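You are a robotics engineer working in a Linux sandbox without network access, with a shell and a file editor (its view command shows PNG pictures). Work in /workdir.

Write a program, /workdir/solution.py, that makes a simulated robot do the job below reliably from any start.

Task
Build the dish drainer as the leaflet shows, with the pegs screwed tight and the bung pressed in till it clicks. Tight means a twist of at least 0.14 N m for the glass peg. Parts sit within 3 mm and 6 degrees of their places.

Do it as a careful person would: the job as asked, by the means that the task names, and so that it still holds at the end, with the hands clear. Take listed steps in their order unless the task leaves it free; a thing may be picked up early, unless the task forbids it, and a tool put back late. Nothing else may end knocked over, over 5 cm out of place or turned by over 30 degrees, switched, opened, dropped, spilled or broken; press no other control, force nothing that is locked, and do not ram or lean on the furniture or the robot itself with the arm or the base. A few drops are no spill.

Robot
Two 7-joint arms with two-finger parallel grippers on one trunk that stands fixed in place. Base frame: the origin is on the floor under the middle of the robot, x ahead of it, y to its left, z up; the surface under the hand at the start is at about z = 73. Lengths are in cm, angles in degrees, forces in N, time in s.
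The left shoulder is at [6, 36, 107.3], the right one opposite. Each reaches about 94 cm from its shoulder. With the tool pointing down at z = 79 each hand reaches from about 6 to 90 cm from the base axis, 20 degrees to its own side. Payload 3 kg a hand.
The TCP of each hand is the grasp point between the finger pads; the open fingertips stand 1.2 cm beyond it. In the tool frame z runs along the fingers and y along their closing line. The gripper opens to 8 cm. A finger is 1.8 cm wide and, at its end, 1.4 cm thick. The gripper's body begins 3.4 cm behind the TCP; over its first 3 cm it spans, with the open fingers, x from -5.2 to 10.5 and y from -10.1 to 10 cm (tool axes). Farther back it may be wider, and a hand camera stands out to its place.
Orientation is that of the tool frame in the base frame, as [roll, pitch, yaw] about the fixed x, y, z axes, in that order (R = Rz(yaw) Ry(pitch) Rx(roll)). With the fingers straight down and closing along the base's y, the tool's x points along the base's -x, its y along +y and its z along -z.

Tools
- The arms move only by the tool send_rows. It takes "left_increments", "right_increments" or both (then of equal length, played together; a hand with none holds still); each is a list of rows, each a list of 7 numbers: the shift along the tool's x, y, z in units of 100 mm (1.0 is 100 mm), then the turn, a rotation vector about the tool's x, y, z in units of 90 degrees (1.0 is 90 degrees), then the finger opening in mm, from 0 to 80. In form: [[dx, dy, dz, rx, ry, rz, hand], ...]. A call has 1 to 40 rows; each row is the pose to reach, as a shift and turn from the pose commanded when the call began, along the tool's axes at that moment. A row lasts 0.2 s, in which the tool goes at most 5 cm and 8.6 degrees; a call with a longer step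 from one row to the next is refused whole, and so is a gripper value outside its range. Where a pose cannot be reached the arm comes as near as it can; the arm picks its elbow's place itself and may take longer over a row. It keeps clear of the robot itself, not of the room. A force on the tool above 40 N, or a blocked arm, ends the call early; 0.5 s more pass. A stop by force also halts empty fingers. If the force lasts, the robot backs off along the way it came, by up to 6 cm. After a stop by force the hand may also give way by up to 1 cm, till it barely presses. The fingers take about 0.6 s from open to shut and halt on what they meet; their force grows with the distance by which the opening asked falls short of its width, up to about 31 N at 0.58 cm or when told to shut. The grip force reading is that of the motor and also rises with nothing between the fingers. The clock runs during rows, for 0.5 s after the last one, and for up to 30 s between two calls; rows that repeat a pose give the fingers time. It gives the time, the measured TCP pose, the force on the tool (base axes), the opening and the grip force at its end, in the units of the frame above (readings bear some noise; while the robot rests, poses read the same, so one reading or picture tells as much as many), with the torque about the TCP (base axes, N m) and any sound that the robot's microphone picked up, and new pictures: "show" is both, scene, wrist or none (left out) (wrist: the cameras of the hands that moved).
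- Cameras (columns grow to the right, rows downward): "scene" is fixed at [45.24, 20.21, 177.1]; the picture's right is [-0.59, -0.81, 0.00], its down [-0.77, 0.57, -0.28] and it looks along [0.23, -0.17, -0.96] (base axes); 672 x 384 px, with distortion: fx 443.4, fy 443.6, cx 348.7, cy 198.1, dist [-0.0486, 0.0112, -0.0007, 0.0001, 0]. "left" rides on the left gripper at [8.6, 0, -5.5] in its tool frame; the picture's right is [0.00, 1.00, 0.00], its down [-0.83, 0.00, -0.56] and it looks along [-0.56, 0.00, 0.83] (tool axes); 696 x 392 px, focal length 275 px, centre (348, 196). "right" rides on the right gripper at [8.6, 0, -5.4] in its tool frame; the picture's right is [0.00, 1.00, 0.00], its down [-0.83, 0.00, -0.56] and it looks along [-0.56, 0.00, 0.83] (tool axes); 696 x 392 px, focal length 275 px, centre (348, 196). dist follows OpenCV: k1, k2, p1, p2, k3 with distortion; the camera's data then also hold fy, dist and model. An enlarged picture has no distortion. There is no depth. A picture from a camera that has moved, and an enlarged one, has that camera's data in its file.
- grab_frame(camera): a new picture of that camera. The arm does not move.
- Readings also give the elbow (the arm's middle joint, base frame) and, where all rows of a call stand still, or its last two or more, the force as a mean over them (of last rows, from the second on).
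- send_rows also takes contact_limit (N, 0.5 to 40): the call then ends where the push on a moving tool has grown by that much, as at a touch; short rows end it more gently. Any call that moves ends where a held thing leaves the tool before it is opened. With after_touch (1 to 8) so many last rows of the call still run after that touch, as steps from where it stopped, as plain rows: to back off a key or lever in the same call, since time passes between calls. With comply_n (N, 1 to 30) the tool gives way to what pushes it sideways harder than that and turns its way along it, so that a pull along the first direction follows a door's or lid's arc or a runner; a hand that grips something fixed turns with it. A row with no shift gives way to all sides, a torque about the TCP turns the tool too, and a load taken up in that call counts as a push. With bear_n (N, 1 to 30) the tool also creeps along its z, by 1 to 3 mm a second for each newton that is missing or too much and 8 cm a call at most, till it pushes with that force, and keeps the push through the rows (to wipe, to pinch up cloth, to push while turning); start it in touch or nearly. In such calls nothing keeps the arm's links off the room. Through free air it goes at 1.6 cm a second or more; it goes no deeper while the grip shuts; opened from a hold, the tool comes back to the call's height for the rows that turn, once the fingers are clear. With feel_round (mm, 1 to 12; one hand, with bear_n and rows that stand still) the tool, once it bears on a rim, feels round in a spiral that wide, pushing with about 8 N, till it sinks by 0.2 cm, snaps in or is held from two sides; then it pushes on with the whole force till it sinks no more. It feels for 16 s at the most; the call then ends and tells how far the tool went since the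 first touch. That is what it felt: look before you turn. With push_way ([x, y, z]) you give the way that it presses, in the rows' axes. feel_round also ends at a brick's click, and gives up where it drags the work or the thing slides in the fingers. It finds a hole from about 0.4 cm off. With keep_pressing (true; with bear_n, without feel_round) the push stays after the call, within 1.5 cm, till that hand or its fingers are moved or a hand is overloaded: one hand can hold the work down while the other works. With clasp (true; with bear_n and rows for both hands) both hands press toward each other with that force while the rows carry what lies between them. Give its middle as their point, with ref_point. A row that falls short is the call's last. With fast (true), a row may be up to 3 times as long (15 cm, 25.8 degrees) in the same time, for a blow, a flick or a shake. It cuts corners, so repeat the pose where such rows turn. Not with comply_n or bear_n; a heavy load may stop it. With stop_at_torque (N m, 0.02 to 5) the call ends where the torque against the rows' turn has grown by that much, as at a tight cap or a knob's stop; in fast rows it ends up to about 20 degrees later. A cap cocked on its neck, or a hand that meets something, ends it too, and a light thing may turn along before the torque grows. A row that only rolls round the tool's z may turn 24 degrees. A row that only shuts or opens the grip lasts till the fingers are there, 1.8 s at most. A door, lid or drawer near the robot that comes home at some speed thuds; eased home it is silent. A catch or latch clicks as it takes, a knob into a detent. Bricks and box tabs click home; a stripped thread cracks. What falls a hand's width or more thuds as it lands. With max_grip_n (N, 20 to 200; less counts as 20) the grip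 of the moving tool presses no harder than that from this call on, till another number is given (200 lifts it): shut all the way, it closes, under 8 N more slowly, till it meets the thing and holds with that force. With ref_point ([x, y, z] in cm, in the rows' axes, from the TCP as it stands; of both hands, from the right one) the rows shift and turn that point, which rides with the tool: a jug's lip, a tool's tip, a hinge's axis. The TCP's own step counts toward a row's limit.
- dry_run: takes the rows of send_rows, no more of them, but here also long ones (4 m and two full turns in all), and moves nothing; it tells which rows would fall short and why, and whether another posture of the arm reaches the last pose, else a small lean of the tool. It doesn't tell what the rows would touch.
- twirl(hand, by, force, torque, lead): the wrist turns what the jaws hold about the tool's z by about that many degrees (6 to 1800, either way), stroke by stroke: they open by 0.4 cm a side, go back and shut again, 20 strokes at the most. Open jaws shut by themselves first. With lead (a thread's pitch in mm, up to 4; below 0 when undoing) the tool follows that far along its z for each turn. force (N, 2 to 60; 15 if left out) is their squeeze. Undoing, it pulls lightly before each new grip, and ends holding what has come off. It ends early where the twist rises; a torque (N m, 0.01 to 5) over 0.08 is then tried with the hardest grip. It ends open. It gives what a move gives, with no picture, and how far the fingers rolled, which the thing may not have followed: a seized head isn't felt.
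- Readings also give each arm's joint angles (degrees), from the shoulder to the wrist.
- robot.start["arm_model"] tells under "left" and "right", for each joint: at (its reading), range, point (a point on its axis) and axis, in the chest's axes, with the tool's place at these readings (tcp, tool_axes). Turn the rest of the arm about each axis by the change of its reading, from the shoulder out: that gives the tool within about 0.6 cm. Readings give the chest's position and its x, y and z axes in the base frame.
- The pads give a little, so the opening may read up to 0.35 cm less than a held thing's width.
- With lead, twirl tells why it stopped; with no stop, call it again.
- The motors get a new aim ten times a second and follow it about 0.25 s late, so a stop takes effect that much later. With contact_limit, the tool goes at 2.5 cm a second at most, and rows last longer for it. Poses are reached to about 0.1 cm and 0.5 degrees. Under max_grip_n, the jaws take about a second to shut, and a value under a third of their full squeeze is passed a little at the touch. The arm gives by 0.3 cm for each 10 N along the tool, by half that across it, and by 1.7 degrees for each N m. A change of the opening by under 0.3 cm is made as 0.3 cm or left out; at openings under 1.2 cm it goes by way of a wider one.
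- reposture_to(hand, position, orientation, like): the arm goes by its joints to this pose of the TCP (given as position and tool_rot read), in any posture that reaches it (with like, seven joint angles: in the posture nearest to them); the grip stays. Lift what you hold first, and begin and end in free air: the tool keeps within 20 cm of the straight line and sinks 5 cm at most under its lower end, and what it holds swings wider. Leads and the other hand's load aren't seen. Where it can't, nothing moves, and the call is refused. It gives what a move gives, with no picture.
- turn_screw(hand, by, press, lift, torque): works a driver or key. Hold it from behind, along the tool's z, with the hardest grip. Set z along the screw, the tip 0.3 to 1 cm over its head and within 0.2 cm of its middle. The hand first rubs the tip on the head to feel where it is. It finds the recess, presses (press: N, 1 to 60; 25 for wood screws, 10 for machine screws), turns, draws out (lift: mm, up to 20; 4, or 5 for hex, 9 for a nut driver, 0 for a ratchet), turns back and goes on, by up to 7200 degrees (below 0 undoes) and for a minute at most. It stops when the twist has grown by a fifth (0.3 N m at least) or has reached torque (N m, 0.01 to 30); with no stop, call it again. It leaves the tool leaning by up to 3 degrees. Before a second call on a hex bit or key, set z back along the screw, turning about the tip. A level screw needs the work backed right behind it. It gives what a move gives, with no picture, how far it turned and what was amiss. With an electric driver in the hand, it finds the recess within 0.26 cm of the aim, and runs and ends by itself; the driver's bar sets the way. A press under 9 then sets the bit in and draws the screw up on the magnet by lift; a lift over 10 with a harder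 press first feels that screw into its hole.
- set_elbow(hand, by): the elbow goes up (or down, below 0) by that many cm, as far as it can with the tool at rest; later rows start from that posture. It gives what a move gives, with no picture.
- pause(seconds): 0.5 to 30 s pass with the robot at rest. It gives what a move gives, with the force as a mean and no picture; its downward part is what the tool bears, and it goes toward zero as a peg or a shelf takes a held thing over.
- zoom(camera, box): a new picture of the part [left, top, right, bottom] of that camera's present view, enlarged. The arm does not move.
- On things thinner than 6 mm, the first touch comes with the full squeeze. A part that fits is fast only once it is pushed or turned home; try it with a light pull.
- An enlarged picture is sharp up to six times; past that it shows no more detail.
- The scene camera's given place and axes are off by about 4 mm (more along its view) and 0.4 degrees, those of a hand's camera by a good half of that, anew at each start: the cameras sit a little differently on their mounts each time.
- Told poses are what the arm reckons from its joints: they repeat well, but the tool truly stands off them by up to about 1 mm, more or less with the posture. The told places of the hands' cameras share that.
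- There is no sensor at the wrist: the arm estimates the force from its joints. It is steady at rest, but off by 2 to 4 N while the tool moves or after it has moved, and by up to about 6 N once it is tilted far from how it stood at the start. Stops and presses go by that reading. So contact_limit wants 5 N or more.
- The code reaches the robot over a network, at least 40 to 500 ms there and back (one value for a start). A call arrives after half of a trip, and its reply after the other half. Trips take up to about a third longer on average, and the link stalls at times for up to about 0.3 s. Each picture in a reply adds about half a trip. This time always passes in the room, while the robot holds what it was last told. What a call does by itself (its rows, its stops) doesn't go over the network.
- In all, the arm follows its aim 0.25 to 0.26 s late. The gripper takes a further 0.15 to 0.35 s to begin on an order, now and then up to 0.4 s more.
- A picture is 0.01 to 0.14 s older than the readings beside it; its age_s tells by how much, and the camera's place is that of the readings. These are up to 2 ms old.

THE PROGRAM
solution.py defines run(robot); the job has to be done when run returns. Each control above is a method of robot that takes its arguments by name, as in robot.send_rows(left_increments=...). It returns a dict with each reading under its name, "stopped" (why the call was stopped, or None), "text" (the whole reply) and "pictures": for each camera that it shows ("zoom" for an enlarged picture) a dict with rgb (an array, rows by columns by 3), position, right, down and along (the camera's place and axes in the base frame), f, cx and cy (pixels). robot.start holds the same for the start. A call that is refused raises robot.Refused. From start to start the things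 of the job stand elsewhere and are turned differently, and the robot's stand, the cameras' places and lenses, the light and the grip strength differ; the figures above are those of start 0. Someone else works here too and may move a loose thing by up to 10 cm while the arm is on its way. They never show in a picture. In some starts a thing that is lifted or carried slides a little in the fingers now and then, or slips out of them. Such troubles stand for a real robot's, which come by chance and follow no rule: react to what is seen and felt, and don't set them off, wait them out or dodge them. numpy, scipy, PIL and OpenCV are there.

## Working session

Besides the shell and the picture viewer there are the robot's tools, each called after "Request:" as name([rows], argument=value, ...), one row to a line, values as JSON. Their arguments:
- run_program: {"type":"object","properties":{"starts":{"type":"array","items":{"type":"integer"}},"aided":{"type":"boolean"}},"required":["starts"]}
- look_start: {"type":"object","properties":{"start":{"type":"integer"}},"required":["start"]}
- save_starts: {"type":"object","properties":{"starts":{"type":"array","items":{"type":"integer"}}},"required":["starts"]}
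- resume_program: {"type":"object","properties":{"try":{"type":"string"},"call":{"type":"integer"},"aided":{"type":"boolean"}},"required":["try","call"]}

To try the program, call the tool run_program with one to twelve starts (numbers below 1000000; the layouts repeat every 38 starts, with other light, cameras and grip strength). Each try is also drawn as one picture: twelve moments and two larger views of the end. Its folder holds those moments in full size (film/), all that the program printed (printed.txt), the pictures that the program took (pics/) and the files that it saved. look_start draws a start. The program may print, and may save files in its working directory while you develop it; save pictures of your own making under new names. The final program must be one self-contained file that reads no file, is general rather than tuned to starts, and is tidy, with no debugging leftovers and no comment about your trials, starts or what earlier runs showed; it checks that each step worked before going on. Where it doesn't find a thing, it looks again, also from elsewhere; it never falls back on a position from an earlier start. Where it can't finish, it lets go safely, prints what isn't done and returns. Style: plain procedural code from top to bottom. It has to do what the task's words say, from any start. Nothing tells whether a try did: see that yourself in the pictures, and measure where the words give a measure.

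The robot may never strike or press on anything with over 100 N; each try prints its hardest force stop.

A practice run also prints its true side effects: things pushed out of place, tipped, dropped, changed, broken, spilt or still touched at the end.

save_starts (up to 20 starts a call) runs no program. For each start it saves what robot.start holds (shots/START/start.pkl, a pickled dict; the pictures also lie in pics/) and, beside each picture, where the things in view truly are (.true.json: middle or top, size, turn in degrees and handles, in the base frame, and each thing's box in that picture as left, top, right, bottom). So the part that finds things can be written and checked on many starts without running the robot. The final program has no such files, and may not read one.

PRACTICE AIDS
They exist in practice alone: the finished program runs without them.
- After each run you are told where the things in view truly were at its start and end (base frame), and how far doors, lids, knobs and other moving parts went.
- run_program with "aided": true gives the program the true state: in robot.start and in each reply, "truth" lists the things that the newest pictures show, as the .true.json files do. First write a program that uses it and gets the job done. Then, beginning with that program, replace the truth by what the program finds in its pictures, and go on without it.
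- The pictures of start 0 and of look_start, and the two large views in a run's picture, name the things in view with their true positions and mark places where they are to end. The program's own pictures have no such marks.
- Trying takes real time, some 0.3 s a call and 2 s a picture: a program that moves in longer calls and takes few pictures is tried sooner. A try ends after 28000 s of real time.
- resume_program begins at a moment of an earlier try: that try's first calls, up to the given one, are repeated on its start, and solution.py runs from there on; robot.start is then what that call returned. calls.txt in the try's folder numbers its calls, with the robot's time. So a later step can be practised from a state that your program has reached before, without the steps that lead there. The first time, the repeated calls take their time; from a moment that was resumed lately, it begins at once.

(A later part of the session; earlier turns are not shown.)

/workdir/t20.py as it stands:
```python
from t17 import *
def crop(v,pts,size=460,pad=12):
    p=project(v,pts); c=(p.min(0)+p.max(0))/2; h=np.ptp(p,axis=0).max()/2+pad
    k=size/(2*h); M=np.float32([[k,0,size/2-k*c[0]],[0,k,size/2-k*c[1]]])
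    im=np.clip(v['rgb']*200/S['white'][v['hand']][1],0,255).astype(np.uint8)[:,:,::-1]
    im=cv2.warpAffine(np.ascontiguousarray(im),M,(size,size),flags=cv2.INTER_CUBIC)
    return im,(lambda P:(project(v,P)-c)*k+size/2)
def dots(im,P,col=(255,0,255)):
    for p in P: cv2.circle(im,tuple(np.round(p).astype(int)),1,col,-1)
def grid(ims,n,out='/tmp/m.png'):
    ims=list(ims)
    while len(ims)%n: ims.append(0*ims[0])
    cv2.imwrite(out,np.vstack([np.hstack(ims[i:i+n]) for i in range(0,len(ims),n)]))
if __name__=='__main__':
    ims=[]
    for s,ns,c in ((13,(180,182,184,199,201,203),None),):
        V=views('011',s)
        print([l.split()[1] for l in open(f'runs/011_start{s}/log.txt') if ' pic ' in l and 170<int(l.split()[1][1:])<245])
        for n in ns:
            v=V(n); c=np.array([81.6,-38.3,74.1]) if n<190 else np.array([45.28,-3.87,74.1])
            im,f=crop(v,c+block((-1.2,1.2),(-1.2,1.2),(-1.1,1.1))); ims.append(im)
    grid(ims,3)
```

```bash
cd /workdir && cat src/45_find.py src/50_plan.py
```

```text
# ---------------------------------------------------------------- finding the parts

def specks(kind, count=70):
    """Points spread through the part, many of them near its ends, and the material of each."""
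    chance = np.random.default_rng(0)
    pieces = KIT[kind]["pieces"]
    sizes = np.array([np.linalg.norm(np.ptp(corners, axis=0)) for corners, _ in pieces])
    groups = {}
    for (corners, material), size in zip(pieces, sizes):
        n = int(round(count * size / sizes.sum()))
        a, b = corners[chance.integers(len(corners), size=(2, n))]
        points = a + chance.beta(0.4, 0.4, (n, 1)) * (b - a)
        if kind == "rail":  # or a pose that bridges two rails would seem as good
            points[n // 3:, 0] = np.linspace(-10, 10, n - n // 3)
        points += (corners.mean(0) - points) * np.minimum(0.2 / np.ptp(corners, axis=0), 0.5)
        groups.setdefault(material, []).append(points - middle_of(kind))
    return [(np.vstack(points), material) for material, points in groups.items()]


def evidence(view, material, others):
    """For each pixel, from -1 to 1, whether it speaks against or for the material; nan where it can't tell."""
    hidden = hidden_mask(view) > 0
    if material == "pale":  # it shows against the board, not against the table or the base
        like, against = mask_of(view, "white"), 1
        dim = paint(view, [carry(S["board"], BOARD * (0.97, 0.99, 0))]) > paint(view, [carry(S["base"], BASE["pieces"][0][0])], 2)
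        hidden |= ((like > 0.3) & ~dim) | (paint(view, stand_of("divider")) > 0)
    else:
        like = mask_of(view, material)
        against = 0.15 + 0.85 * np.maximum(mask_of(view, "board"), mask_of(view, "white"))
    like = np.clip(1.5 * like, 0, 1)
    image = (like - against * (1 - like)) * (1 - paint(view, others, 1))
    return np.where(hidden, np.nan, image).astype(np.float32)


def poses_of(rest, x):
    """Poses from rows of: the middle's place, a lean about x and y, a yaw."""
    T = np.tile(np.eye(4), (len(x), 1, 1))
    lean = Rotation.from_rotvec(x[:, 3:6] * (1, 1, 0), degrees=True)
    T[:, :3, :3] = (lean * Rotation.from_rotvec(x[:, 3:6] * (0, 0, 1), degrees=True)).as_matrix() @ rest[:3, :3]
    T[:, :3, 3] = x[:, :3]
    return T


def agreement(groups, T, views, images):
    """How well the pictures bear out each of the poses T, from -1 to 1; each material has to show."""
    shares = []
    for points, material in groups:
        world = points @ T[:, :3, :3].transpose(0, 2, 1) + T[:, None, :3, 3]
        values = np.hstack([sample(image[material], np.clip(project(view, world), -9, 999), np.nan)
                            for view, image in zip(views, images)])
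        seen = np.isfinite(values).sum(1)
        weight = np.maximum(seen + 0.15 * (values.shape[1] - seen), len(points) * min(len(views), 1.5))
        shares.append(np.nansum(values, 1) / weight)
    return (np.mean(shares, 0) + np.min(shares, 0)) / 2


def search(kind, views, others=(), near=None):
    """Poses, best first, at which the part's colours fill the places where the views would show it."""
    chance = np.random.default_rng(len(others))
    groups = specks(kind)
    images = [{m: evidence(view, m, others) for m in {m for _, m in groups}} for view in views]
    widened = [{m: cv2.dilate(np.nan_to_num(e), np.ones((5, 5))) + 0 * e for m, e in image.items()} for image in images]
    ground = relief([])
    found = []
    for rest in KIT[kind]["rests"]:
        height = carry(resting(kind, rest, 0, 0, 0), middle_of(kind))[2]

        def merit(x, maps):
            gap = x[:, 2] - height - level_at(ground, x)
            return (agreement(groups, poses_of(rest, x), views, maps)
                    - 0.004 * np.hypot(x[:, 3], x[:, 4]) - 0.04 * np.abs(gap) - np.maximum(-gap - 1, 0))

        guesses = [np.zeros((0, 6))]
        for (view, image), (points, material) in itertools.product(zip(views, images), groups):
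            pixels = np.argwhere(np.nan_to_num(image[material]) > 0.6)[:, ::-1]
            if len(pixels) > 5:
                x = np.zeros((10000, 6))
                x[:, 5] = chance.uniform(-180, 180, len(x))
                x[::3, 5] = heading(S["board"][:3, 0]) + 90 * np.round(x[::3, 5] / 90)
                arm = np.einsum("nij,nj->ni", poses_of(rest, x)[:, :3, :3], chance.choice(points, len(x)))
                pixels = chance.choice(pixels, len(x))
                for _ in range(2):
                    x[:, :3] = on_level(view, pixels, (level_at(ground, x) + height + arm[:, 2])[:, None]) - arm
                guesses.append(x)
        x = np.vstack(guesses)
        local = carry(inv(S["board"]), x[:, :3])
        keep = (np.abs(local[:, 1]) < TABLE[:, 1].max()) & ((local[:, 0] < 19) | (np.abs(local[:, 1]) > 22))
        x = x[keep if near is None else keep & (np.linalg.norm(x[:, :2] - near[:2], axis=1) < near[2])]
        if len(x):
            x = chance.permutation(x)[:8000]
            x = x[np.argsort(-merit(x, widened))[:24]]
            if kind == "divider" and rest is UPRIGHT:  # seen edge on it hardly shows, so its stand is tried too
                x[-1] = *stand_of(kind)[0].mean(0)[:2], S["board"][2, 3] + height, 0, 0, heading(S["board"][:3, 1])
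            for scale in 0.8 ** np.arange(12):
                steps = chance.normal(size=(len(x), 24, 6)) * scale * np.array([0.6, 0.6, 0.3, 3, 3, 8])
                steps *= chance.random(steps.shape) < 0.6
                steps[:, 0] = 0
                tried = x[:, None] + steps
                values = merit(tried.reshape(-1, 6), images).reshape(len(x), -1)
                x = tried[np.arange(len(x)), values.argmax(1)]
            poses = poses_of(rest, x) @ shift(*-middle_of(kind))
            chosen = []
            for i in np.argsort(-values.max(1)):
                if len(chosen) < 3 and all(apart(kind, poses[i], poses[j]) > 0.8 for j in chosen):
                    chosen.append(i)
            found += [(values[i].max(), poses[i]) for i in chosen]
    return sorted(found, key=lambda pair: -pair[0])


def twins_of(kind):
    return np.array([turn("z", 360 * k / KIT[kind]["twins"]) for k in range(KIT[kind]["twins"])])


def apart(kind, A, B):
    """How far, at the most, a point of the part lies from its like, between two poses."""
    corners = corners_of(kind)
    if KIT[kind]["twins"] > 2:
        corners = corners * (0, 0, 1)
    return min(np.linalg.norm(carry(A, corners) - carry(B @ twin, corners), axis=1).max()
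               for twin in twins_of(kind)[:2])


def levelled(kind, pose):
    """The nearest pose, with the same middle, in which the part would rest on a level top."""
    up = pose[2, :3]
    if KIT[kind]["twins"] > 2 and abs(up[2]) < 0.7:
        up = unit(up * (1, 1, 0))
    else:
        up = np.sign(up) * (np.abs(up) == np.abs(up).max())
    up, middle = pose[:3, :3] @ up, carry(pose, middle_of(kind))
    return shift(*middle) @ turn(unit(np.cross(up, UP)), angle(up, UP)) @ shift(*-middle) @ pose


def refit(kind, pose, views, play=0.6, others=()):
    """Fits a part that stands or lies somewhere: level, unless a tilt suits the views clearly better."""
    pivot = shift(*carry(pose, middle_of(kind)))
    level = levelled(kind, pose)
    for _ in range(2):
        gap = headroom(relief([]), carry(level, corners_of(kind)))
        down = abs(gap) < 0.4 and (kind, round(level[2, 2])) != ("hoop", 1)
        spread = (1, 1, 0.2 * (not down), 0, 0, 10)
        level, quality = fit(KIT[kind], raised(level, -gap * down), views, spread, play, pivot, others)
        if down:
            break
    if quality < 0.9:
        tilted, better = fit(KIT[kind], pose, views, (1, 1, 0.3, 6, 6, 10), play, pivot, others)
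        if better > quality + 0.1:
            return tilted, better
    return level, quality


def marks_seen(kind, pose, views):
    """From -1 to 1, whether the holes that this pose would show are there."""
    shape = {"pieces": [], "rims": KIT[kind].get("rims", ())}
    found = []
    for view in views:
        near = max(1.5, 0.08 * view["f"] / np.linalg.norm(eye(view)[:3, 3] - pose[:3, 3]))
        pairs = match(view, outline(view, shape, pose, hidden_mask(view)), pose, round(2 * near))
        found += list(np.abs(misses(view, pairs, pose)) < near)
    return (2 * sum(found) - len(found)) / max(len(found), 30 * len(views))


def stand_of(kind):
    """The stand that hides the divider's lower end."""
    return [carry(S["board"], piece) for piece in STANDS[kind]] if kind == "divider" else []


def find(kind, views, known=(), near=None):
    """The pose of one more part of this kind in the views, or None."""
    others = [piece for part in known for piece in pieces_of(part)]
    colours = {material for _, material in KIT[kind]["pieces"]}
    alike = [piece for part in known if KIT[part["kind"]]["pieces"][0][1] in colours for piece in pieces_of(part)]
    ground, judged = relief([]), [(0.7, 0, None)]

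    def judge(value, guess):
        pose, quality = refit(kind, guess, views, 0.6, (others if kind != "hoop" else []) + stand_of(kind))
        gap = headroom(ground, carry(pose, corners_of(kind)))
        total = value + quality + 0.5 * marks_seen(kind, pose, views) - 0.3 * min(abs(gap), 1)
        note("   guess", kind, "%.2f %.2f %.2f" % (value, quality, total), carry(pose, middle_of(kind)), pose[:3, 2]) if S.get("verbose") else 0  # dbg
        if quality > 0.35 and all(np.linalg.norm(centre_of(p) - carry(pose, middle_of(kind))) > 1 for p in known):
            judged.append((total, value, pose))

    guesses = search(kind, views, alike, near)
    for value, guess in guesses:
        if value > max(0.25, guesses[0][0] - 0.2):
            judge(value, guess)
    merit, value, best = max(judged, key=lambda entry: entry[0])
    if kind == "rail" and best is not None:  # its four long sides differ only in their holes
        for roll in (90, 180, 270):
            judge(value, best @ shift(0, 0, 1) @ turn("x", roll) @ shift(0, 0, -1))
        merit, value, best = max(judged, key=lambda entry: entry[0])
    note("find", kind, "%.2f" % merit, *((carry(best, middle_of(kind)), best[:3, 2], "yaw %.1f" % heading(best[:3, 0])) if best is not None else ()))  # dbg
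    return best


def look_around(target, distance, span, hand=None):
    """Views of a place, `span` to each side, from up to three directions."""
    hand = hand or min(HANDS, key=lambda h: np.linalg.norm(target - S["shoulder"][h]))
    heights, views = surroundings(grow=4), []
    for yaws in ((-80, -55, -30), (0,), (80, 55, 30)):
        for yaw, lean, farther in itertools.product(yaws, (0, 15, 30), (0, 7)):
            T = viewpoint(hand, target, distance + farther, yaw, lean)
            if strain(hand, T) < 3 and room(hand, T[None], hand_points(8), heights)[0] > 1.5:
                bring_in(hand, T, 8.0)
                views.append(look(hand, target + block((-span, span), (-span, span), (0,))))
                break
    return views


def survey(hand, place):
    """Looks over a part of the table and notes the parts whose places aren't known."""
    target = carry(S["board"], place)
    views = look_around(target, 38, 30, hand)
    for kind in KIT:
        for part in S["parts"]:
            if views and part["kind"] == kind and part["pose"] is None:
                part["pose"] = find(kind, views, standing(), (target[0], target[1], 30))
                if part["pose"] is None:
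                    break
                part["seen"] = centre_of(part)


def inspect(part):
    """Looks closely, from several sides, where the part was last seen. Returns whether it is there."""
    part["pose"], target = None, part["seen"]
    size = np.linalg.norm(np.ptp(corners_of(part["kind"]), axis=0)) / 2
    views = look_around(target, 20 + size / 2, size + 3)
    if views:
        part["pose"] = find(part["kind"], views, standing(), (target[0], target[1], size + 4))
    if part["pose"] is not None:
        part["seen"], part["inspected"] = centre_of(part), True
    return part["pose"] is not None


def locate(part):
    """Looks for a part, first round its last place and then all over the table."""
    places = [(x, y, 0) for x in (0, -24) for y in (-30, 0, 30)] + [(20, -40, 0), (20, 40, 0)]
    if part["seen"] is not None:
        last = carry(inv(S["board"]), part["seen"]) * (1, 1, 0)
        places = [last] + sorted(places, key=lambda place: np.linalg.norm(place - last))
    for place in places:
        part["pose"] = None
        survey(None, place)
        if part["pose"] is not None and inspect(part):
            return True
    return False


# ---------------------------------------------------------------- choosing hands and grips

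BACK = shift(0, 0, -3.0)  # the last stretch, along the fingers
ON_PAD = [(0, 0.3), (0, 0.6), (0, 0.95), (0.45, 0.6), (-0.45, 0.6), (0.45, 0.9), (-0.45, 0.9), (0.7, 1.05), (-0.7, 1.05)]


def grips_of(kind):
    """The tool poses, in the part's frame, at which the hand's body keeps clear of it; their spans and costs."""
    if kind not in S["grips"]:
        grips, points = [], filling(kind)
        flips = (0,) if KIT[kind]["twins"] > 2 else (0, 180)
        for point, closing, width, opening, widest, choices, cost in HOLDS[kind]:
            for slant, flip, (x, z) in itertools.product(np.arange(-172.5, 181, 7.5), flips, ON_PAD[:choices]):
                if abs(slant) <= widest:
                    G = facing((0, 0, 0), flip + 90 * (closing == "x"), slant) @ shift(-x, 0, -z)
                    G = shift(*point) @ turn("x", 90 * (closing == "z")) @ G
                    q = carry(inv(G), points)
                    if not any(np.any((q[:, 0] > xs[0] - 0.3) & (q[:, 0] < xs[1] + 0.3) & (np.abs(q[:, 1]) < ys[1] + 0.3)
                                      & (q[:, 2] < zs[1] + 0.4)) for xs, ys, zs in HAND_BOXES):
                        grips.append((G, (width, opening), cost + min(abs(slant), 60) / 25 + 2 * np.hypot(x, z - 0.3)))
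        S["grips"][kind] = [np.array(column) for column in zip(*grips)]
    return S["grips"][kind]


def access(kind, pose, heights):
    """For each hand and grip, the cost of holding the part at this pose, and the best tool pose for it."""
    grips, spans, _ = grips_of(kind)
    tools = (pose @ twins_of(kind))[None] @ grips[:, None]
    costs = np.full((2,) + tools.shape[:2], np.inf)
    for h, hand in enumerate(HANDS):
        steep = (tools[..., 2, 2] < -0.45) & (np.abs(tools[..., 2, 1]) < 0.5)
        T = tools[steep]
        costs[h][steep] = (strain(hand, T) + 0.3 * np.minimum(strain(hand, raised(T @ BACK, 6)), 10)
                           + (np.arccos(np.clip(-T[:, 2, 2], -1, 1)) / 0.6) ** 2)
        for opening in set(spans[:, 1]):
            pick = np.isfinite(costs[h]) & (spans[:, 1:] == opening)
            if pick.any():
                free = np.minimum(*[room(hand, T, hand_points(opening), heights)
                                    for T in (tools[pick], tools[pick] @ BACK)])
                costs[h][pick] += np.where(free < 0.08, np.inf, 3 * np.maximum(0.5 - free, 0))
    best = costs.argmin(2)
    return costs.min(2), tools[np.arange(len(grips)), best]


def lay_bys(part, heights):
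    """Free poses in which the part can be set down between two grips."""
    kind = part["kind"]
    rests = {"rail": KIT["rail"]["rests"][:1 if part["pose"][2, 2] > 0.7 else 4],  # to roll it, it is stood on end
             "peg": KIT["peg"]["rests"][:1 if part["pose"][2, 2] > 0.7 else 2], "holder": KIT["holder"]["rests"][:3],
             "bung": [turn("y", tilt) for tilt in (0, 10, 90, 105)]}.get(kind, [])  # a tilted bung settles by itself
    spots = [(-21, -8), (-21, 8)] + [(-20, y) for y in (0, -16, 16)] + [(-28, y) for y in (-8, 8)]
    wide = cv2.dilate(heights, np.ones((13, 13), np.uint8))
    poses = []
    for rest in rests:
        upright = rest[2, 2] > 0.999
        for yaw in range(0, 360, 45) if not upright else (0,) if KIT[kind]["twins"] > 2 else (0, 60, 90, 120):
            level = S["board"][2, 3] - BOARD_THICKNESS
            here = [resting(kind, turn("z", yaw) @ rest, *carry(S["board"], (x, y, 0))[:2], level) for x, y in spots]
            poses += [T for T in here if level_at(wide, carry(T, filling(kind))).max() < level + 0.05][:7 if upright else 2]
    return poses


def route(part, goal, heights, detours=True):
    """The first leg of the best way to bring the part to the goal (None: to any lay-by), or None if there is none.

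    A leg has the hand, the part's width, the tool poses at which it is taken and left, and the whole way's cost."""
    kind = part["kind"]
    grips, spans, grip_costs = grips_of(kind)
    skews = sorted(range(-40, 41, 10), key=abs) if kind == "bung" else (0,)  # so small a part can be taken askew
    for skew in skews:
        pose = shift(*centre_of(part)) @ turn("z", skew) @ shift(*-centre_of(part)) @ part["pose"]
        places = [pose] + ([] if goal is None else [goal])
        options = [access(kind, pose, heights) for pose in places]
        if np.isfinite(options[0][0]).any():
            break
    else:
        return None
    if goal is not None:
        slanted = (kind == "peg") * (np.abs(grips[:, 2, 2]) < 0.999)  # a peg is turned by the wrist
        options[1] = (options[1][0] + np.where(slanted, np.inf, grip_costs), options[1][1])
    if goal is None or (detours and (skew or np.min(options[0][0] + options[1][0] + grip_costs) > 5)):
        places += lay_bys(part, heights)
        options += [access(kind, pose, heights) for pose in places[len(options):]]
    costs = np.array([cost + 3 * (k > 1 and 0.1 < abs(places[k][2, 2]) < 0.99) for k, (cost, _) in enumerate(options)])
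    legs = np.array([np.min(cost + costs + grip_costs, axis=(1, 2)) for cost in costs]) + 4
    if skew and goal is not None:
        legs[0, 1] = np.inf
    to_go = np.where(np.arange(len(places)) == 1, 0, np.inf) if goal is not None else np.zeros(len(places))
    for _ in range(3):
        to_go = np.minimum(to_go, np.min(legs + to_go, axis=1))
    if len(places) < 2 or not np.isfinite(legs[0, 1:] + to_go[1:]).any():
        return None
    k = 1 + np.argmin(legs[0, 1:] + to_go[1:])
    h, g = np.unravel_index(np.argmin(costs[0] + costs[k] + grip_costs), costs[0].shape)
    return {"hand": HANDS[h], "span": spans[g] + (0.007 * abs(skew), 0), "take": options[0][1][h, g], "leave": options[k][1][h, g],
            "grip": grips[g], "last": goal is not None and k == 1, "cost": legs[0, k] + to_go[k]}
```

```bash
cd /workdir && cat src/60_handle.py; cat src/80_run.py src/90_dbg.py src/91_dev.py; cat efull.py build.py
```

```text
# ---------------------------------------------------------------- taking and leaving

def in_front(view, part):
    """The pieces of other parts that are nearer to the camera than this one."""
    distance = np.linalg.norm(centre_of(part) - eye(view)[:3, 3])
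    return [piece for piece in silhouettes(part) if np.linalg.norm(piece.mean(0) - eye(view)[:3, 3]) < distance]


def holding(hand):
    """Whether the fingers are still as far apart as the part is wide; if not, the part counts as lost."""
    part = S["held"].get(hand)
    if part and reading(hand, "width") < max(part["width"] - 0.45, 0.15):
        note("LOST", part["kind"], S["reply"]["stopped"])  # dbg
        part.update(seen=tool(hand)[:3, 3] * (1, 1, 0) + UP * S["board"][2, 3], pose=None, inspected=False)
        del S["held"][hand]
    return hand in S["held"]


def back_off(hand, opening=None):
    """Draws the open fingers away from what they were round."""
    if opening is not None:
        grip(hand, opening)
    back = tool(hand) @ BACK
    send(hand, line(hand, tool(hand), back, 1.5) + line(hand, back, raised(back, 5)))


def take(part, leg, lift=3):
    """Looks at the part once more, grips it and lifts it. Returns whether the hand holds it."""
    hand, kind = leg["hand"], part["kind"]
    width, opening = leg["span"]
    bring_in(hand, raised(leg["take"] @ BACK, 5), opening)
    view = look(hand, np.vstack(pieces_of(part)), 2.0)
    pose, quality = fit(KIT[kind], part["pose"], [view], (0.5, 0.5, 0.02, 0.2, 0.2, 3), 0.7, shift(*centre_of(part)),
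                        in_front(view, part) + stand_of(kind))
    note("take", kind, hand, "q%.2f" % quality, as_six(inv(part["pose"]) @ pose), pose[:3, 3])  # dbg
    if quality < 0.55:
        part["pose"] = None
        return False
    moved, T = apart(kind, pose, part["pose"]), pose @ inv(part["pose"]) @ leg["take"]
    part["pose"], part["seen"] = pose, carry(pose, middle_of(kind))
    if moved > 0.8:
        return False
    move(hand, T @ BACK)
    move(hand, T, step=0.5, contact_limit=8)
    miss = as_six(inv(T) @ tool(hand))
    if np.linalg.norm(miss[:3]) < 0.45 and -0.35 < grip(hand, 0) - width < 0.25:
        S["held"][hand] = part
        part.update(in_hand=inv(leg["grip"] @ nudge(miss * (1, 0, 1, 0, 1, 0))), home=T @ inv(leg["grip"]))
        part.update(width=width, opening=opening, inspected=False)
        move(hand, raised(tool(hand), lift), step=0.8)
        return holding(hand)
    back_off(hand, opening)
    part["pose"] = None
    return False


def check_grip(hand, view):
    """Finds from the view how the part now lies between the fingers: as it was taken, or slid."""
    part = S["held"][hand]
    shape, pose = KIT[part["kind"]], view["tool"] @ part["in_hand"]
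    roll, pitch = {"hoop": (2, 1), "peg": (0.2, 0.2)}.get(part["kind"], (0.3, 1))
    found, quality = fit(shape, pose, [view], (0.04, 0.02, 0.04, roll, 0.6 * pitch, 0.3), 0.3, view["tool"])
    note("in hand", part["kind"], "q%.2f" % quality, as_six(inv(view["tool"]) @ found @ inv(part["in_hand"])))  # dbg
    for drop in (0, 0.6, 1.2) if quality < 0.9 else ():
        start = pose if not drop else view["tool"] @ shift(*-drop * view["tool"][2, :3] * (1, 0, 1)) @ part["in_hand"]
        slid, better = fit(shape, start, [view], (0.1, 0.02, 0.2, roll, 3 * pitch, 0.3), 0.7, view["tool"])
        note("   slid?", "q%.2f" % better, as_six(inv(view["tool"]) @ slid @ inv(part["in_hand"]))) if better > quality + 0.03 else 0  # dbg
        if better > quality + 0.12:
            found, quality = slid, better - 0.1
    if quality > 0.35:
        part["in_hand"] = inv(view["tool"]) @ found


def let_go(hand):
    part = S["held"].pop(hand)
    part["pose"] = tool(hand) @ part["in_hand"]
    part["seen"] = centre_of(part)
    if part["kind"] == "hoop":  # it comes to rest between the fingers before they open wide
        send(hand, [tool(hand)] * 5, 0.95)
    back_off(hand, part["opening"])


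def set_down(hand, target):
    """Stands the held part on the table, at this pose."""
    part = S["held"][hand]
    travel(hand, raised(target, 2) @ inv(part["in_hand"]))
    if holding(hand):
        check_grip(hand, snap(hand))
        T = target @ inv(part["in_hand"])
        move(hand, raised(T, 0.6))
        move(hand, raised(T, -0.15), step=0.15, contact_limit=6)
    if holding(hand):
        let_go(hand)
        part["pose"] = target


def clear_way(part):
    """Moves aside the loose part that most hinders the hand at this one. Returns whether there was one."""
    def ease(neighbour):
        return np.min(access(part["kind"], part["pose"], surroundings(part, neighbour))[0] + grips_of(part["kind"])[2])

    def distance(neighbour):
        return np.linalg.norm(centre_of(neighbour) - centre_of(part))

    loose = [p for p in standing(part) if not p["fitted"] and distance(p) < 16]
    for neighbour in sorted(loose, key=lambda p: (ease(p), distance(p))):
        leg = route(neighbour, None, surroundings(neighbour))
        note("clear way", neighbour["kind"], centre_of(neighbour), leg is not None)  # dbg
        if leg:
            if take(neighbour, leg):
                set_down(leg["hand"], leg["leave"] @ inv(leg["grip"]))
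            return True
    return False


def fetch(parts, goal):
    """Gets one of these like parts into a hand that can fit it. Returns the hand and the part's pose to be, or None."""
    kind = parts[0]["kind"]
    for _ in range(12):
        for part in parts:
            if part["pose"] is None and not part.get("missing"):
                part["missing"] = not locate(part)
            if part["pose"] is not None and kind == "bung" and not part["inspected"] and not inspect(part):
                part["missing"] = not locate(part)
        loose = [part for part in parts if part["pose"] is not None]
        if not loose:
            return None
        direct = [route(part, goal, surroundings(part), False) for part in loose]
        order = np.argsort([leg["cost"] if leg else np.inf for leg in direct], kind="stable")
        for part in [loose[k] for k in order]:
            leg = route(part, goal, surroundings(part))
            if leg:
                break
        if leg:
            note("leg", kind, leg["hand"], "%.1f" % leg["cost"], leg["last"], lean_and_yaw(leg["hand"], leg["take"]), lean_and_yaw(leg["hand"], leg["leave"]))  # dbg
        if not leg:
            if not clear_way(loose[0]):
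                return None
        elif take(part, leg):
            if leg["last"]:
                return leg["hand"], leg["leave"] @ inv(leg["grip"])
            set_down(leg["hand"], leg["leave"] @ inv(leg["grip"]))
    return None


def steps():
    """The leaflet's steps: each part's kind and its pose in the base's frame as it is put in."""
    middle = np.mean(STUD_Y)
    return ([("rail", shift(x, middle, BOSS_TOP) @ turn("z", 90)) for x in (STUD_X, -STUD_X)]
            + [("peg", shift(x, y, RAIL_TOP + THREAD)) for x in (STUD_X, -STUD_X) for y in STUD_Y]
            + [("hoop", shift(0, middle + y, RAIL_TOP - FITS["hoop"][0])) for y in HOOP_HOLES]
            + [("bung", shift(*DRAIN[:2], DRAIN[2] - FITS["bung"][0])), ("holder", shift(*FRAME, TRAY_FLOOR)),
               ("divider", shift(*FRAME, TRAY_FLOOR + 0.4) @ turn("z", 90))])


def build(to_do):
    """Works the steps off the list. Returns what stopped it, or None."""
    if not get_ready():
        return "the base was not found"
    checkpoint("ready")  # dbg
    draw_nearer()
    while to_do:
        kind, goal = to_do[0]
        if not install(kind, goal):
            return f"the next {kind} could not be found or fitted"
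        to_do.pop(0)
        if kind == "hoop":
            hoops_upright()
        note("STEP", 13 - len(to_do), kind); checkpoint("s%d" % (13 - len(to_do)))  # dbg
    return None if hoops_upright() else "a hoop still leans"


def clear_hands():
    for hand in HANDS:
        if holding(hand):
            set_down(hand, S["held"][hand]["home"])
        park(hand)


def run(robot):
    wake(robot)
    to_do = steps()
    try:
        trouble = build(to_do)
    except robot.Refused as refusal:
        trouble = f"a move was refused: {refusal}"
    if trouble:
        print(f"Not finished: {trouble}. Still to fit: {', '.join(kind for kind, _ in to_do) or 'nothing'}.")
    else:
        print("The dish drainer is built.")
    clear_hands()
import os, pickle, time, traceback  # dbg
np.set_printoptions(precision=2, suppress=True, linewidth=220)  # dbg
def note(*a):  # dbg
    if S.get("logfile") == "-": return print(*a)  # dbg
    with open(S.get("logfile", "log.txt"), "a") as f: print(S.get("reply", {}).get("time_s", ""), "#%d" % S.get("calls", 0), *a, file=f)  # dbg
def draw(view, pairs, T):  # dbg
    im = view.setdefault("dbg", np.ascontiguousarray(np.clip(view["rgb"] * 190 / S["white"][view["hand"]][1], 0, 255).astype(np.uint8)[:, :, ::-1]))  # dbg
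    for p, r in zip(project(view, carry(T, pairs[0])), misses(view, pairs, T)):  # dbg
        cv2.circle(im, (int(round(p[0])), int(round(p[1]))), 1, (0, 255, 0) if abs(r) < 1.5 else (0, 0, 255), -1)  # dbg
    if "tag" in view: cv2.imwrite(view["tag"] + ".jpg", im)  # dbg
def keep(view):  # dbg
    S["calls"] = S.get("calls", 0) + 1; S["pics"] = S.get("pics", 2) + 1  # dbg
    view["tag"] = "d%04d" % S["calls"]; note("pic", view["hand"], view["tag"], "f%.0f" % view["f"], "w", view["width"])  # dbg
def told(hand, n, options, A):  # dbg
    S["calls"] = S.get("calls", 0) + 1; r = S["reply"]; T = tool(hand)  # dbg
    more = " | ".join(l for l in r["text"].split("\n") if not l.startswith(("left_", "right_", "chest", "time_s", "stops so far", "force stops so", "hardest press")) and "joints allow" not in l)  # dbg
    if isinstance(options, dict): options = " ".join("%s=%s" % (k[:7], v) for k, v in options.items() if k != "push_way")  # dbg
    note("  ", hand[0], n, T[:3, 3], "y%.0f t%.0f" % (heading(-T[:3, 0]), angle(-UP, T[:3, 2])), "e", T[:3, 3] - A[:3, 3], Rotation.from_matrix(T[:3, :3] @ A[:3, :3].T).as_rotvec(degrees=True).round(1), "F", reading(hand, "contact_force"), "T", reading(hand, "torque"), "w", reading(hand, "width"), "q", np.r_[reading(hand, "joint angles"), reading(hand, "elbow")].round(0).astype(int), options or "", more)  # dbg
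def checkpoint(name):  # dbg
    note("CHECKPOINT", name, "call", S["calls"])  # dbg
    pickle.dump({k: v for k, v in S.items() if k not in ("robot", "reply", "grips")}, open("cp_%s.pkl" % name, "wb"))  # dbg
def restore(robot, blob):  # dbg
    import base64, zlib  # dbg
    S.update(pickle.loads(zlib.decompress(base64.b64decode(blob))), robot=robot, reply=robot.start, grips={})  # dbg
_run=run
def run(robot):
    try: _run(robot)
    except Exception:
        note(traceback.format_exc()); print(traceback.format_exc()[-200:])
import glob,sys
def source(final=False):
    t=''.join(open(f).read() for f in sorted(glob.glob('/workdir/src/*.py')))
    if final: t=''.join(l for l in t.splitlines(True) if not l.rstrip().endswith('# dbg')).rstrip()+'\n'
    return t
if __name__=='__main__':
    a=sys.argv[1:]; t=source('final' in a)
    for f in a:
        if f.endswith('.py'): t+='\n'+open(f).read()
    compile(t,'solution.py','exec'); open('/workdir/solution.py','w').write(t)
```

```bash
cd /workdir && cat src/70_fit.py
```

```text
# ---------------------------------------------------------------- fitting

# how deep each part goes into its place, how far short of that it may seem to stay, and the push that ends it
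FITS = {"rail": (STUD_TOP - BOSS_TOP, 0.3, 12), "peg": (0.5, 0.3, 0), "hoop": (1.4, 0.35, 10),
        "bung": (0.8, 0.65, 27), "holder": (1.15, 0.45, 0), "divider": (8.6, 0.5, 0)}
THREAD, PITCH, TIGHT = 0.4, 0.1, 0.25  # a peg's travel on its stud; the twist asked, with a margin, in N m


def base_moved(base):
    for part in S["parts"]:
        if part["fitted"]:
            part["pose"] = base @ inv(S["base"]) @ part["pose"]
    S["base"] = base


def seek_base(hand):
    """Looks for the base from above. Returns whether it was found."""
    for yaw, distance in ((0, 36), (40, 42), (-40, 42)):
        bring_in(hand, viewpoint(hand, S["base"][:3, 3], distance, yaw * side_of(hand), 8))
        base = find_base(snap(hand))
        if base is not None:
            base_moved(base)
            return True
    return False


def follow_base(view, hiding):
    """Corrects the base's pose from a view at close range. Returns whether it was where it was thought to be."""
    base, quality = fit(BASE, S["base"], [view], (0.1, 0.1, 0.02, 0, 0, 0.2), 0.45, None, silhouettes() + hiding)
    note("base q%.2f" % quality, as_six(inv(S["base"]) @ base), as_six(inv(S["board"]) @ base))  # dbg
    if quality > 0.6:
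        base_moved(base)
    return quality > 0.6


def socket(kind, view, hiding):
    """The base's pose as told by the edges right at the place for this kind of part, and how well they show."""
    hosts = [part for part in standing() if part["fitted"]
             and part["kind"] == {"peg": "rail", "hoop": "rail", "divider": "holder"}.get(kind)]
    rims = {"bung": [DRAIN_RIM], "holder": [FRAME_RIM]}.get(kind, []) + [
        (carry(inv(S["base"]) @ part["pose"], rim), way, material)
        for part in hosts for rim, way, material in KIT[part["kind"]]["rims"]]
    pivot = S["base"] @ shift(*np.vstack([rim for rim, _, _ in rims] or [UP]).mean(0))
    base, quality = fit({"pieces": [], "rims": rims}, S["base"], [view], (0.06, 0.06, 0, 0, 0, 0.1), 0.3, pivot,
                        silhouettes(*hosts) + hiding)
    note("socket q%.2f" % quality, as_six(inv(pivot) @ base @ inv(S["base"]) @ pivot))  # dbg
    return base if quality > 0.5 else S["base"], quality


def sight(hand, goal, height):
    """Hovers over the goal and looks at the held part and the base. Returns the tool pose that fits the part."""
    for sought in (False, True):
        part = S["held"][hand]
        travel(hand, raised(S["base"] @ goal, height) @ inv(part["in_hand"]))
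        if not holding(hand):
            return None
        view = snap(hand)
        check_grip(hand, view)
        hiding = pieces_of(dict(part, pose=view["tool"] @ part["in_hand"]))
        there = follow_base(view, hiding)
        base, quality = socket(part["kind"], view, hiding)
        if there or sought or quality > 0.8:
            return base @ goal @ inv(part["in_hand"])
        if not seek_base(hand) or not holding(hand):
            break
    return None


def line_up(hand, T):
    """Brings the held part, with the tool at T, as near to its place as the arm allows."""
    part = S["held"].get(hand)
    corners = carry(part["in_hand"], corners_of(part["kind"])) if part else np.zeros((1, 3))
    for _ in range(3):
        move(hand, T, step=1.0)
        if np.linalg.norm((carry(T, corners) - carry(tool(hand), corners))[:, :2], axis=1).max() < 0.08:
            break


def wiggle(hand, T, phase):
    """Bears lightly on the held part and stirs it about the place of T, so that it finds its way in."""
    here = shift(*(T - tool(hand))[:2, 3] / 2, 0) @ tool(hand)
    poses = []
    for k in range(1, 25):
        radius, a = 0.28 * np.sin(np.pi * k / 24), k + phase
        poses.append(shift(radius * np.cos(a), radius * np.sin(a), 0) @ here @ turn("z", 2.5 * radius * np.sin(1.7 * a)))
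    send(hand, poses, bear_n=6, push_way=[float(x) for x in -tool(hand)[2, :3]])
    ease(hand)


def lower(hand, level):
    """Goes down a little past this level, or till the held part meets something."""
    way = tool(hand)[2, 3] - level + 0.4
    move(hand, raised(tool(hand), -way), step=0.15 if way < 5 else 0.25, contact_limit=7)


def corner_first(hand, T):
    """Dips a corner of the holder into the frame, slides it into the frame's corner, and lets the rest follow."""
    corner = shift(*carry(T @ S["held"][hand]["in_hand"], (0, 0, 0))) @ S["base"] @ shift(-4.2, 2.8, 0)
    corner[:3, 3] -= S["base"][:3, 3]
    tilt = nudge([0, 0, 0, -4, -3, 0])

    def held(inward, height, lean):
        return corner @ shift(inward, -inward, height) @ lean @ inv(corner) @ T

    depth = FITS["holder"][0]
    line_up(hand, held(0.35, depth + 0.3, tilt))
    lower(hand, held(0, depth - 0.35, tilt)[2, 3])
    height = tool(hand)[2, 3] - held(0, 0, tilt)[2, 3]
    note("insert corner dipped %.2f" % (depth - height))  # dbg
    move(hand, held(-0.25, height + 0.03, tilt), step=0.15, contact_limit=10)
    lower(hand, held(0, 0.4, tilt)[2, 3])
    height = tool(hand)[2, 3] - held(0, 0, tilt)[2, 3]
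    note("insert corner dipped %.2f" % (depth - height))  # dbg
    move(hand, held(-0.1, height + 0.1, UPRIGHT), step=0.2, contact_limit=10)


def insert(hand, goal):
    """Lowers the held part into its place, stirring it where it catches. Returns whether it went in."""
    kind = S["held"][hand]["kind"]
    depth, slack, force = FITS[kind]
    clicks = S["clicks"]
    for _ in range(3):
        T = sight(hand, goal, depth + 1.5)
        if T is None:
            return False

        def short():
            return tool(hand)[2, 3] - T[2, 3]

        if kind == "holder":
            corner_first(hand, T)
        else:
            line_up(hand, raised(T, depth + 0.3))
        for phase in range(4):
            if phase:
                wiggle(hand, T, 2 * phase)
                note("insert wiggled", "short %.2f" % short())  # dbg
            if short() > (slack if phase else 0) and (phase == 0 or kind in ("rail", "divider")):
                lower(hand, T[2, 3])
            note("insert", kind, "short %.2f" % short(), "of", depth)  # dbg
            if force and (short() < slack or kind == "bung"):
                push(hand, force, max(short(), 0))
                note("insert pushed", "short %.2f" % short(), S["clicks"])  # dbg
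            if not holding(hand):
                return False
            if short() < slack or S["clicks"] > clicks or (kind == "bung" and phase == 2):
                return True
        move(hand, raised(T, depth + 1.5), step=0.8)
        if not holding(hand):
            return False
    return False


def press_home(hand, part):
    """Presses on the bung with the closed fingertips. Returns whether it clicked or went all the way down."""
    clicks, top = S["clicks"], carry(part["pose"], (0, 0, 2.2 + 1.15))
    tools = np.array([facing(top, yaw, lean) for yaw in range(-180, 180, 10) for lean in (0, -8, 8)])
    free = room(hand, tools, hand_points(0), surroundings(part))
    T = tools[np.argmin(strain(hand, tools) + 10 * np.maximum(0.7 - free, 0) + 100 * (1 + tools[:, 2, 2]))]
    travel(hand, raised(T, 2.5), 0.0)
    for force in (31, 36):
        if S["clicks"] == clicks:
            line_up(hand, raised(T, 1.1))
            push(hand, force, 1.1)
    short = tool(hand)[2, 3] - T[2, 3]
    note("pressed home", "short %.2f" % short, S["clicks"] - clicks)  # dbg
    back_off(hand)
    return S["clicks"] > clicks or abs(short) < 0.18


def screw(hand):
    """Turns the peg between the fingers till it is tight. Returns whether the twist rose to what was asked."""
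    for _ in range(4):
        S["reply"] = S["robot"].twirl(hand=hand, by=1800, force=15, torque=TIGHT, lead=10 * PITCH)
        told(hand, 0, "twirl", tool(hand))  # dbg
        why = S["reply"]["stopped"] or ""
        slip = re.search(r"at about ([\d.]+) N m", why)
        if "torque asked" in why or (slip and float(slip[1]) > 0.7 * TIGHT):
            return True
        if "nothing" in why:
            break
    return False


def screw_again(peg):
    """Grips a peg anew where it stands on its stud and turns it on. Returns whether it is tight."""
    place = inv(S["base"]) @ peg["pose"]
    for _ in range(3):
        leg = route(peg, peg["pose"], surroundings(peg), False)
        if leg is None:
            break
        tight = take(peg, leg, 0) and screw(leg["hand"])
        if leg["hand"] in S["held"]:
            let_go(leg["hand"])
        peg["pose"] = S["base"] @ place
        if tight:
            return True
        seek_base(leg["hand"])
    return False


def as_seen(part, views, proud=0.0):
    """The pose of a part in its place as the views show it, sunk or leaning, and how well it shows."""
    kind, place = part["kind"], raised(part["pose"], proud)
    sunk = [carry(place, np.minimum(corners, (99, 99, FITS[kind][0]))) for corners, _ in KIT[kind]["pieces"]
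            if kind in ("hoop", "divider") and corners[:, 2].min() < FITS[kind][0]]
    spread = (0.03, 0.03, 0.2, 1.5, 0.2, 0.3) if kind == "hoop" else (0.03, 0.03, 0.2, 0.5, 0.5, 0.5)
    pose, quality = fit(KIT[kind], place, views, spread, 0.8, place, in_front(views[0], part) + sunk)
    note("in place", kind, "q%.2f" % quality, as_six(inv(place) @ pose))  # dbg
    return pose, quality


def in_place(part, hand, proud=0.0):
    """Looks whether the part sits in its place: at once, and in doubt again from several sides."""
    def sits(views):
        pose, quality = as_seen(part, views, proud)
        off = as_six(inv(part["pose"]) @ pose)
        return quality > 0.5 and np.hypot(*off[:2]) < 0.4 and off[2] < proud + 0.3 and np.linalg.norm(off[3:]) < 6

    view = snap(hand)
    follow_base(view, [])
    if sits([view]):
        return True
    seek_base(hand)
    return sum(sits([view]) for view in look_around(centre_of(part), 24, 9, hand)) > 1


def install(kind, goal):
    """Fetches a part of this kind and fits it at the goal, a pose in the base's frame. Returns whether it sits."""
    parts = [part for part in S["parts"] if part["kind"] == kind and not part["fitted"]]
    for _ in range(5):
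        got = fetch(parts, S["base"] @ goal)
        if got is None:
            return False
        hand, turned = got[0], inv(S["base"]) @ got[1]
        part, clicks = S["held"][hand], S["clicks"]
        if insert(hand, turned):
            tight = kind == "peg" and screw(hand)
            let_go(hand)
            part["pose"], part["fitted"] = S["base"] @ raised(turned, -THREAD * (kind == "peg")), True
            if tight or S["clicks"] > clicks:
                in_place(part, hand)  # dbg
                return True
            if in_place(part, hand, {"peg": 0.25, "bung": 0.55}.get(kind, 0)):
                if kind == "peg":
                    return screw_again(part)
                if kind != "bung" or press_home(hand, part):
                    return True
            part["pose"], part["fitted"] = None, False
        elif holding(hand):
            set_down(hand, part["home"])
        parts = [part]
    return False


def straighten(hoop, pose):
    """Sets the fingers astride a leaning hoop and slowly pushes its top till it stands upright in its holes."""
    costs, tools = access("hoop", hoop["pose"], surroundings(hoop))
    h, g = np.unravel_index(np.argmin(costs + grips_of("hoop")[2]), costs.shape)
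    hand, upright = HANDS[h], raised(tools[h, g], 0.2)
    aside = (pose @ inv(hoop["pose"]) @ upright - upright)[:3, 3] * (1, 1, 0)
    leaning = shift(*aside) @ upright
    bring_in(hand, raised(leaning, 4), 1.25)
    line_up(hand, raised(leaning, 1.6))
    if move(hand, leaning, step=0.3, contact_limit=6) or tool(hand)[2, 3] < leaning[2, 3] + 0.3:
        move(hand, shift(*-0.2 * unit(aside)) @ upright, step=0.1)
        move(hand, upright, step=0.1)
    back_off(hand)


def hoops_upright():
    """Looks along the fitted hoops and straightens those that lean. Returns whether all stand upright."""
    hoops = [part for part in S["parts"] if part["kind"] == "hoop" and part["fitted"]]
    for attempt in range(5):
        target = np.mean([centre_of(hoop) for hoop in hoops], 0)
        views = [viewpoint(hand, target, 26, heading(S["base"][:3, 0]), 8) for hand in HANDS]
        h = np.argmin([strain(hand, T) + 2 * (hand == "right") for hand, T in zip(HANDS, views)])
        bring_in(HANDS[h], views[h], 8.0)
        view = snap(HANDS[h])
        follow_base(view, [])
        seen = [(hoop, *as_seen(hoop, [view])) for hoop in hoops]
        leaning = [(hoop, pose) for hoop, pose, quality in seen if quality > 0.5 and angle(pose[:3, 2], UP) > 1.9]
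        if not leaning or attempt == 4:
            return not leaning
        for hoop, pose in leaning:
            straighten(hoop, pose)


def draw_nearer():
    """Pulls the base a little toward the robot if a stud lies too far off for an upright hand."""
    def out_of_reach(by):
        tops = [carry(S["base"], (STUD_X - by, y, RAIL_TOP + 7.7)) for y in STUD_Y]
        return any(min(strain(hand, facing(top)) for hand in HANDS) > 1.2 for top in tops)

    by = next((by for by in np.arange(0, 4.6, 0.3) if not out_of_reach(by)), 4.6)
    if by:
        behind_rim = S["base"] @ facing((-7.4, 0, TRAY_FLOOR + 1.5))
        hand = min(HANDS, key=lambda h: strain(h, behind_rim))
        bring_in(hand, raised(behind_rim, 4), 5.0)
        move(hand, behind_rim, step=0.5, contact_limit=7)
        move(hand, tool(hand) @ shift(by + 0.7, 0, 0), step=0.4, contact_limit=20)
        move(hand, tool(hand) @ shift(-0.5, 0, 0))
        back_off(hand)
        base_moved(S["base"] @ shift(-by, 0, 0))
        seek_base(hand)


def get_ready():
    """Finds the base, learns how the cameras sit and notes where the parts lie. Returns whether that went well."""
    S["board"] = S["base"] = shift(70, 0, 74)
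    S["parts"] = [{"kind": kind, "pose": None, "seen": None, "fitted": False, "inspected": False}
                  for kind in KIT for _ in range(KIT[kind]["count"])]
    move("left", facing((53, 43, 103)))
    move("right", facing((54, -5, 110)))
    base = find_base(snap("right"))
    if base is not None:
        S["base"] = base
    elif not seek_base("right"):
        return False
    S["board"], S["mapped"], bases = S["base"], True, []
    for hand in ("right", "left"):
        base, quality = learn_camera(hand)
        if quality < 0.9 and seek_base(hand):
            base, quality = learn_camera(hand)
        if quality < 0.6:
            return False
        bases.append(as_six(base) * (1, 1, 1, 0, 0, 1))
        S["board"] = S["base"] = nudge(np.mean(bases, 0))
        survey(hand, (1, 28 * side_of(hand), 0))
    return True
```

```bash
cd /workdir && cat ev.sh lg.sh e12.py t44.py; ls runs | tail -15
```

```text
#!/bin/bash
# ev.sh RUN_startS [pattern] : event lines
grep -E "${2:-STEP|LOST|in place|insert|leg |Trace|Error|clear way|in hand|slid|socket|pressed|take |heard}" runs/$1/log.txt | sed -E 's/ +/ /g; s/\[ /[/g; s/ \]/]/g; s/ q \[[^]]*\]//; s/ T \[[^]]*\]//; s/-0\. /0 /g; s/0\.([ ]|\])/0\1/g; s/stopped in row ([0-9]+) \([a-z]+ hand\): the force on the tool changed by as much as was asked[^|]*/TOUCH \1/' | cut -d' ' -f2- | cut -c1-${3:-130}
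#!/bin/bash
# lg.sh RUN_startS FROM TO : compact log lines by call number
awk -v a=$2 -v b=$3 '{n=substr($2,2)+0; if (n>=a && n<=b) print}' runs/$1/log.txt | grep -v " pic " | sed -E 's/ +/ /g; s/\[ /[/g; s/ \]/]/g; s/force stops so far: [0-9]+[^|]*//; s/stopped in row ([0-9]+) \([a-z]+ hand\): the force on the tool changed by as much as was asked.*/TOUCH \1/; s/hardest press of base[^|]*//; s/(force )?stops so far[^|]*//; s/ q \[[^]]*\]//; s/ T \[[^]]*\]//; s/-0\. /0 /g; s/0\.([ ]|\])/0\1/g' | cut -c1-${4:-230}
# drop experiment: parts are let go on their way, to see where they land and whether they are recovered
DROPS = {"rail": 0, "peg": 1, "hoop": 2, "bung": 1, "holder": 1, "divider": 1}
NAMES = {"rail": "rail", "peg": "peg", "hoop": "hoop", "bung": "bung", "holder": "holder", "divider": "divider"}
_take, _send, _screw, _draw, _locate = take, send, screw, draw_nearer, locate
def take(part, leg, lift=3):
    ok = _take(part, leg, lift)
    S["drop"] = None
    if ok and lift and not part.get("dropped") and S["step"] in S["plan"] and part["kind"] == S["kind"]:
        S["plan"].remove(S["step"]); S["drop"] = S["rng"].uniform(0.5, 14); part["dropped"] = True
    return ok
def send(hand, poses, opening=None, **options):
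    if S.get("drop") is None or hand not in S["held"] or not poses:
        return _send(hand, poses, opening, **options)
    way = np.cumsum(np.linalg.norm(np.diff([T[:3, 3] for T in [tool(hand)] + poses], axis=0), axis=1))
    i = min(int(np.searchsorted(way, S["drop"])), len(poses) - 1, 9); part = S["held"][hand]; start = tool(hand)
    rows = [list(as_six(inv(start) @ T) / (10, 10, 10, 90, 90, 90)) + [0 if k < i - 1 else min(80, 10 * part["width"] + 25)] for k, T in enumerate(poses[:i + 3])]
    S["reply"] = S["robot"].send_rows(**{hand + "_increments": rows}); told(hand, len(rows), "DROP", start)
    note("DROP", part["kind"], "at %.1f" % S["drop"], poses[i][:3, 3]); S["drop"] = None
    _send(hand, [raised(tool(hand), 3)]); grip(hand, 0); S["just"] = part["kind"]
    return False
def locate(part):
    if S.pop("just", None):
        k = part["kind"]; views = look_around(part["seen"], 38, 30)
        cands = [t for t in S.get("truth", []) if k in t["name"] and all(np.linalg.norm(centre_of(p) - t["centre"]) > 1.2 for p in standing(part))]
        for t in cands[:1]:
            note("LANDED", k, np.array(t["centre"]) - S["board"][:3, 3], "abs", t["centre"], "yaw", t["yaw"], "tilt", t["tilt"], t["foot_top_z"])
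            look_around(np.array(t["centre"], float), 24, 9)
        checkpoint("d%d" % S["calls"])
    places = [(x, y, 0) for x in (0, -24) for y in (-30, 0, 30)]
    last = carry(inv(S["board"]), part["seen"] if part["seen"] is not None else S["board"][:3, 3]) * (1, 1, 0)
    for place in [last] + sorted(places, key=lambda place: np.linalg.norm(place - last))[:1]:
        part["pose"] = None; survey(None, place)
        if part["pose"] is not None and inspect(part): return True
    return False
def screw(hand):
    S["reply"] = S["robot"].twirl(hand=hand, by=300, force=15, torque=TIGHT, lead=1); told(hand, 0, "twirl", tool(hand))
    S["screws"] = S.get("screws", 0) + 1
    return S["screws"] != 2
def draw_nearer():
    _draw()
    if S["board"][0, 3] > 75 and S["board"][1, 3] > 7:
        behind_rim = S["base"] @ facing((-7.4, 0, TRAY_FLOOR + 1.5)); hand = "left"; by = 1.5
        bring_in(hand, raised(behind_rim, 4), 5.0); move(hand, behind_rim, step=0.5, contact_limit=7)
        move(hand, tool(hand) @ shift(by + 0.7, 0, 0), step=0.4, contact_limit=20); move(hand, tool(hand) @ shift(-0.5, 0, 0)); back_off(hand)
        base_moved(S["base"] @ shift(-by, 0, 0)); seek_base(hand)
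class Spy:
    def __init__(s, r): s.r = r
    def __getattr__(s, n): return getattr(s.r, n)
    def zoom(s, **k):
        r = s.r.zoom(**k); t = r.get("truth") or []
        t = t.get("things", t) if isinstance(t, dict) else t
        if isinstance(t, dict): t = sum([v.get("things", v) if isinstance(v, dict) else v for v in t.values()], [])
        S["truth"] = t
        import json; open("truth.txt", "a").write(json.dumps([S.get("calls", 0) + 1, t]) + "\n")
        return r
def run(robot):
    try:
        wake(robot); S["robot"] = Spy(robot); get_ready(); checkpoint("ready"); draw_nearer()
        rng = S["rng"] = np.random.default_rng(int(S["base"][0, 3] * 1000) + 1)
        S["plan"] = [int(rng.integers(2, 6))] + [int(x) for x in 6 + rng.permutation(5)[:2]] + [11, 12, 13]
        if S["board"][0, 3] > 75 and 2 < S["board"][1, 3] < 5: S["plan"].remove(11)
        bad = []
        for n, (kind, goal) in enumerate(steps()):
            S["step"], S["kind"] = n, kind
            try: ok = install(kind, goal)
            except Exception: ok = False; note(traceback.format_exc())
            note("STEP", n, kind, ok); checkpoint("s%d" % n)
            if not ok: bad.append(kind); clear_hands()
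            if not ok and kind in ("rail", "holder"): break
        print(bad); clear_hands()
    except Exception:
        note(traceback.format_exc()); print(traceback.format_exc()[-200:])
from t20 import *
import re
def truths(s,run='017'):
    return {n:t for n,t in map(json.loads,open(f'runs/{run}_start{s}/truth.txt'))}
CASES=[(0,'hoop',(61.2,20.8,74.3),272),(2,'hoop',(81.4,30.9,75.6),253),(3,'hoop',(74.5,39,80.3),244),(4,'hoop',(68.9,11.4,76.5),261),(8,'hoop',(74.6,28.5,74.3),284),
(13,'hoop',(78.3,40.5,73.8),262),(13,'hoop',(71.5,34.9,75.7),234),(15,'hoop',(88.4,18.6,75.6),316),(19,'hoop',(82.3,21.7,76.6),329),(19,'hoop',(81.8,22.2,76),363),
(0,'divider',(64.2,26.6,75.8),464),(2,'divider',(72.3,31.9,74.2),740),(9,'peg',(59.9,-11.6,73.9),139),(13,'peg',(69.4,9.3,75.5),211),(2,'hoop',(84.5,28.3,78.8),318)]
def pics(s,run='017'): return [int(l.split()[4][1:]) for l in open(f'runs/{run}_start{s}/log.txt') if ' pic ' in l]
if __name__=='__main__':
    ims=[]
    for s,k,c,n0 in CASES:
        V=views('017',s); c=np.array(c); best=None
        for n in [n for n in pics(s) if n0<n<n0+32]:
            v=V(n); p=project(v,c)
            if 60<p[0]<636 and 50<p[1]<300:
                sc=v['f']/np.linalg.norm(eye(v)[:3,3]-c)
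                if best is None or sc>best[0]: best=(sc,v,n)
        im,f=crop(best[1],c+block((-7,7),(-7,7),(0,)),300,0); cv2.putText(im,f'{s} {k} #{best[2]}',(4,16),0,.55,(0,0,255),2); ims.append(im)
    grid(ims,5)
016_start6
016_start7
016_start9
017_start0
017_start10
017_start13
017_start15
017_start17
017_start19
017_start2
017_start3
017_start4
017_start5
017_start8
017_start9
```

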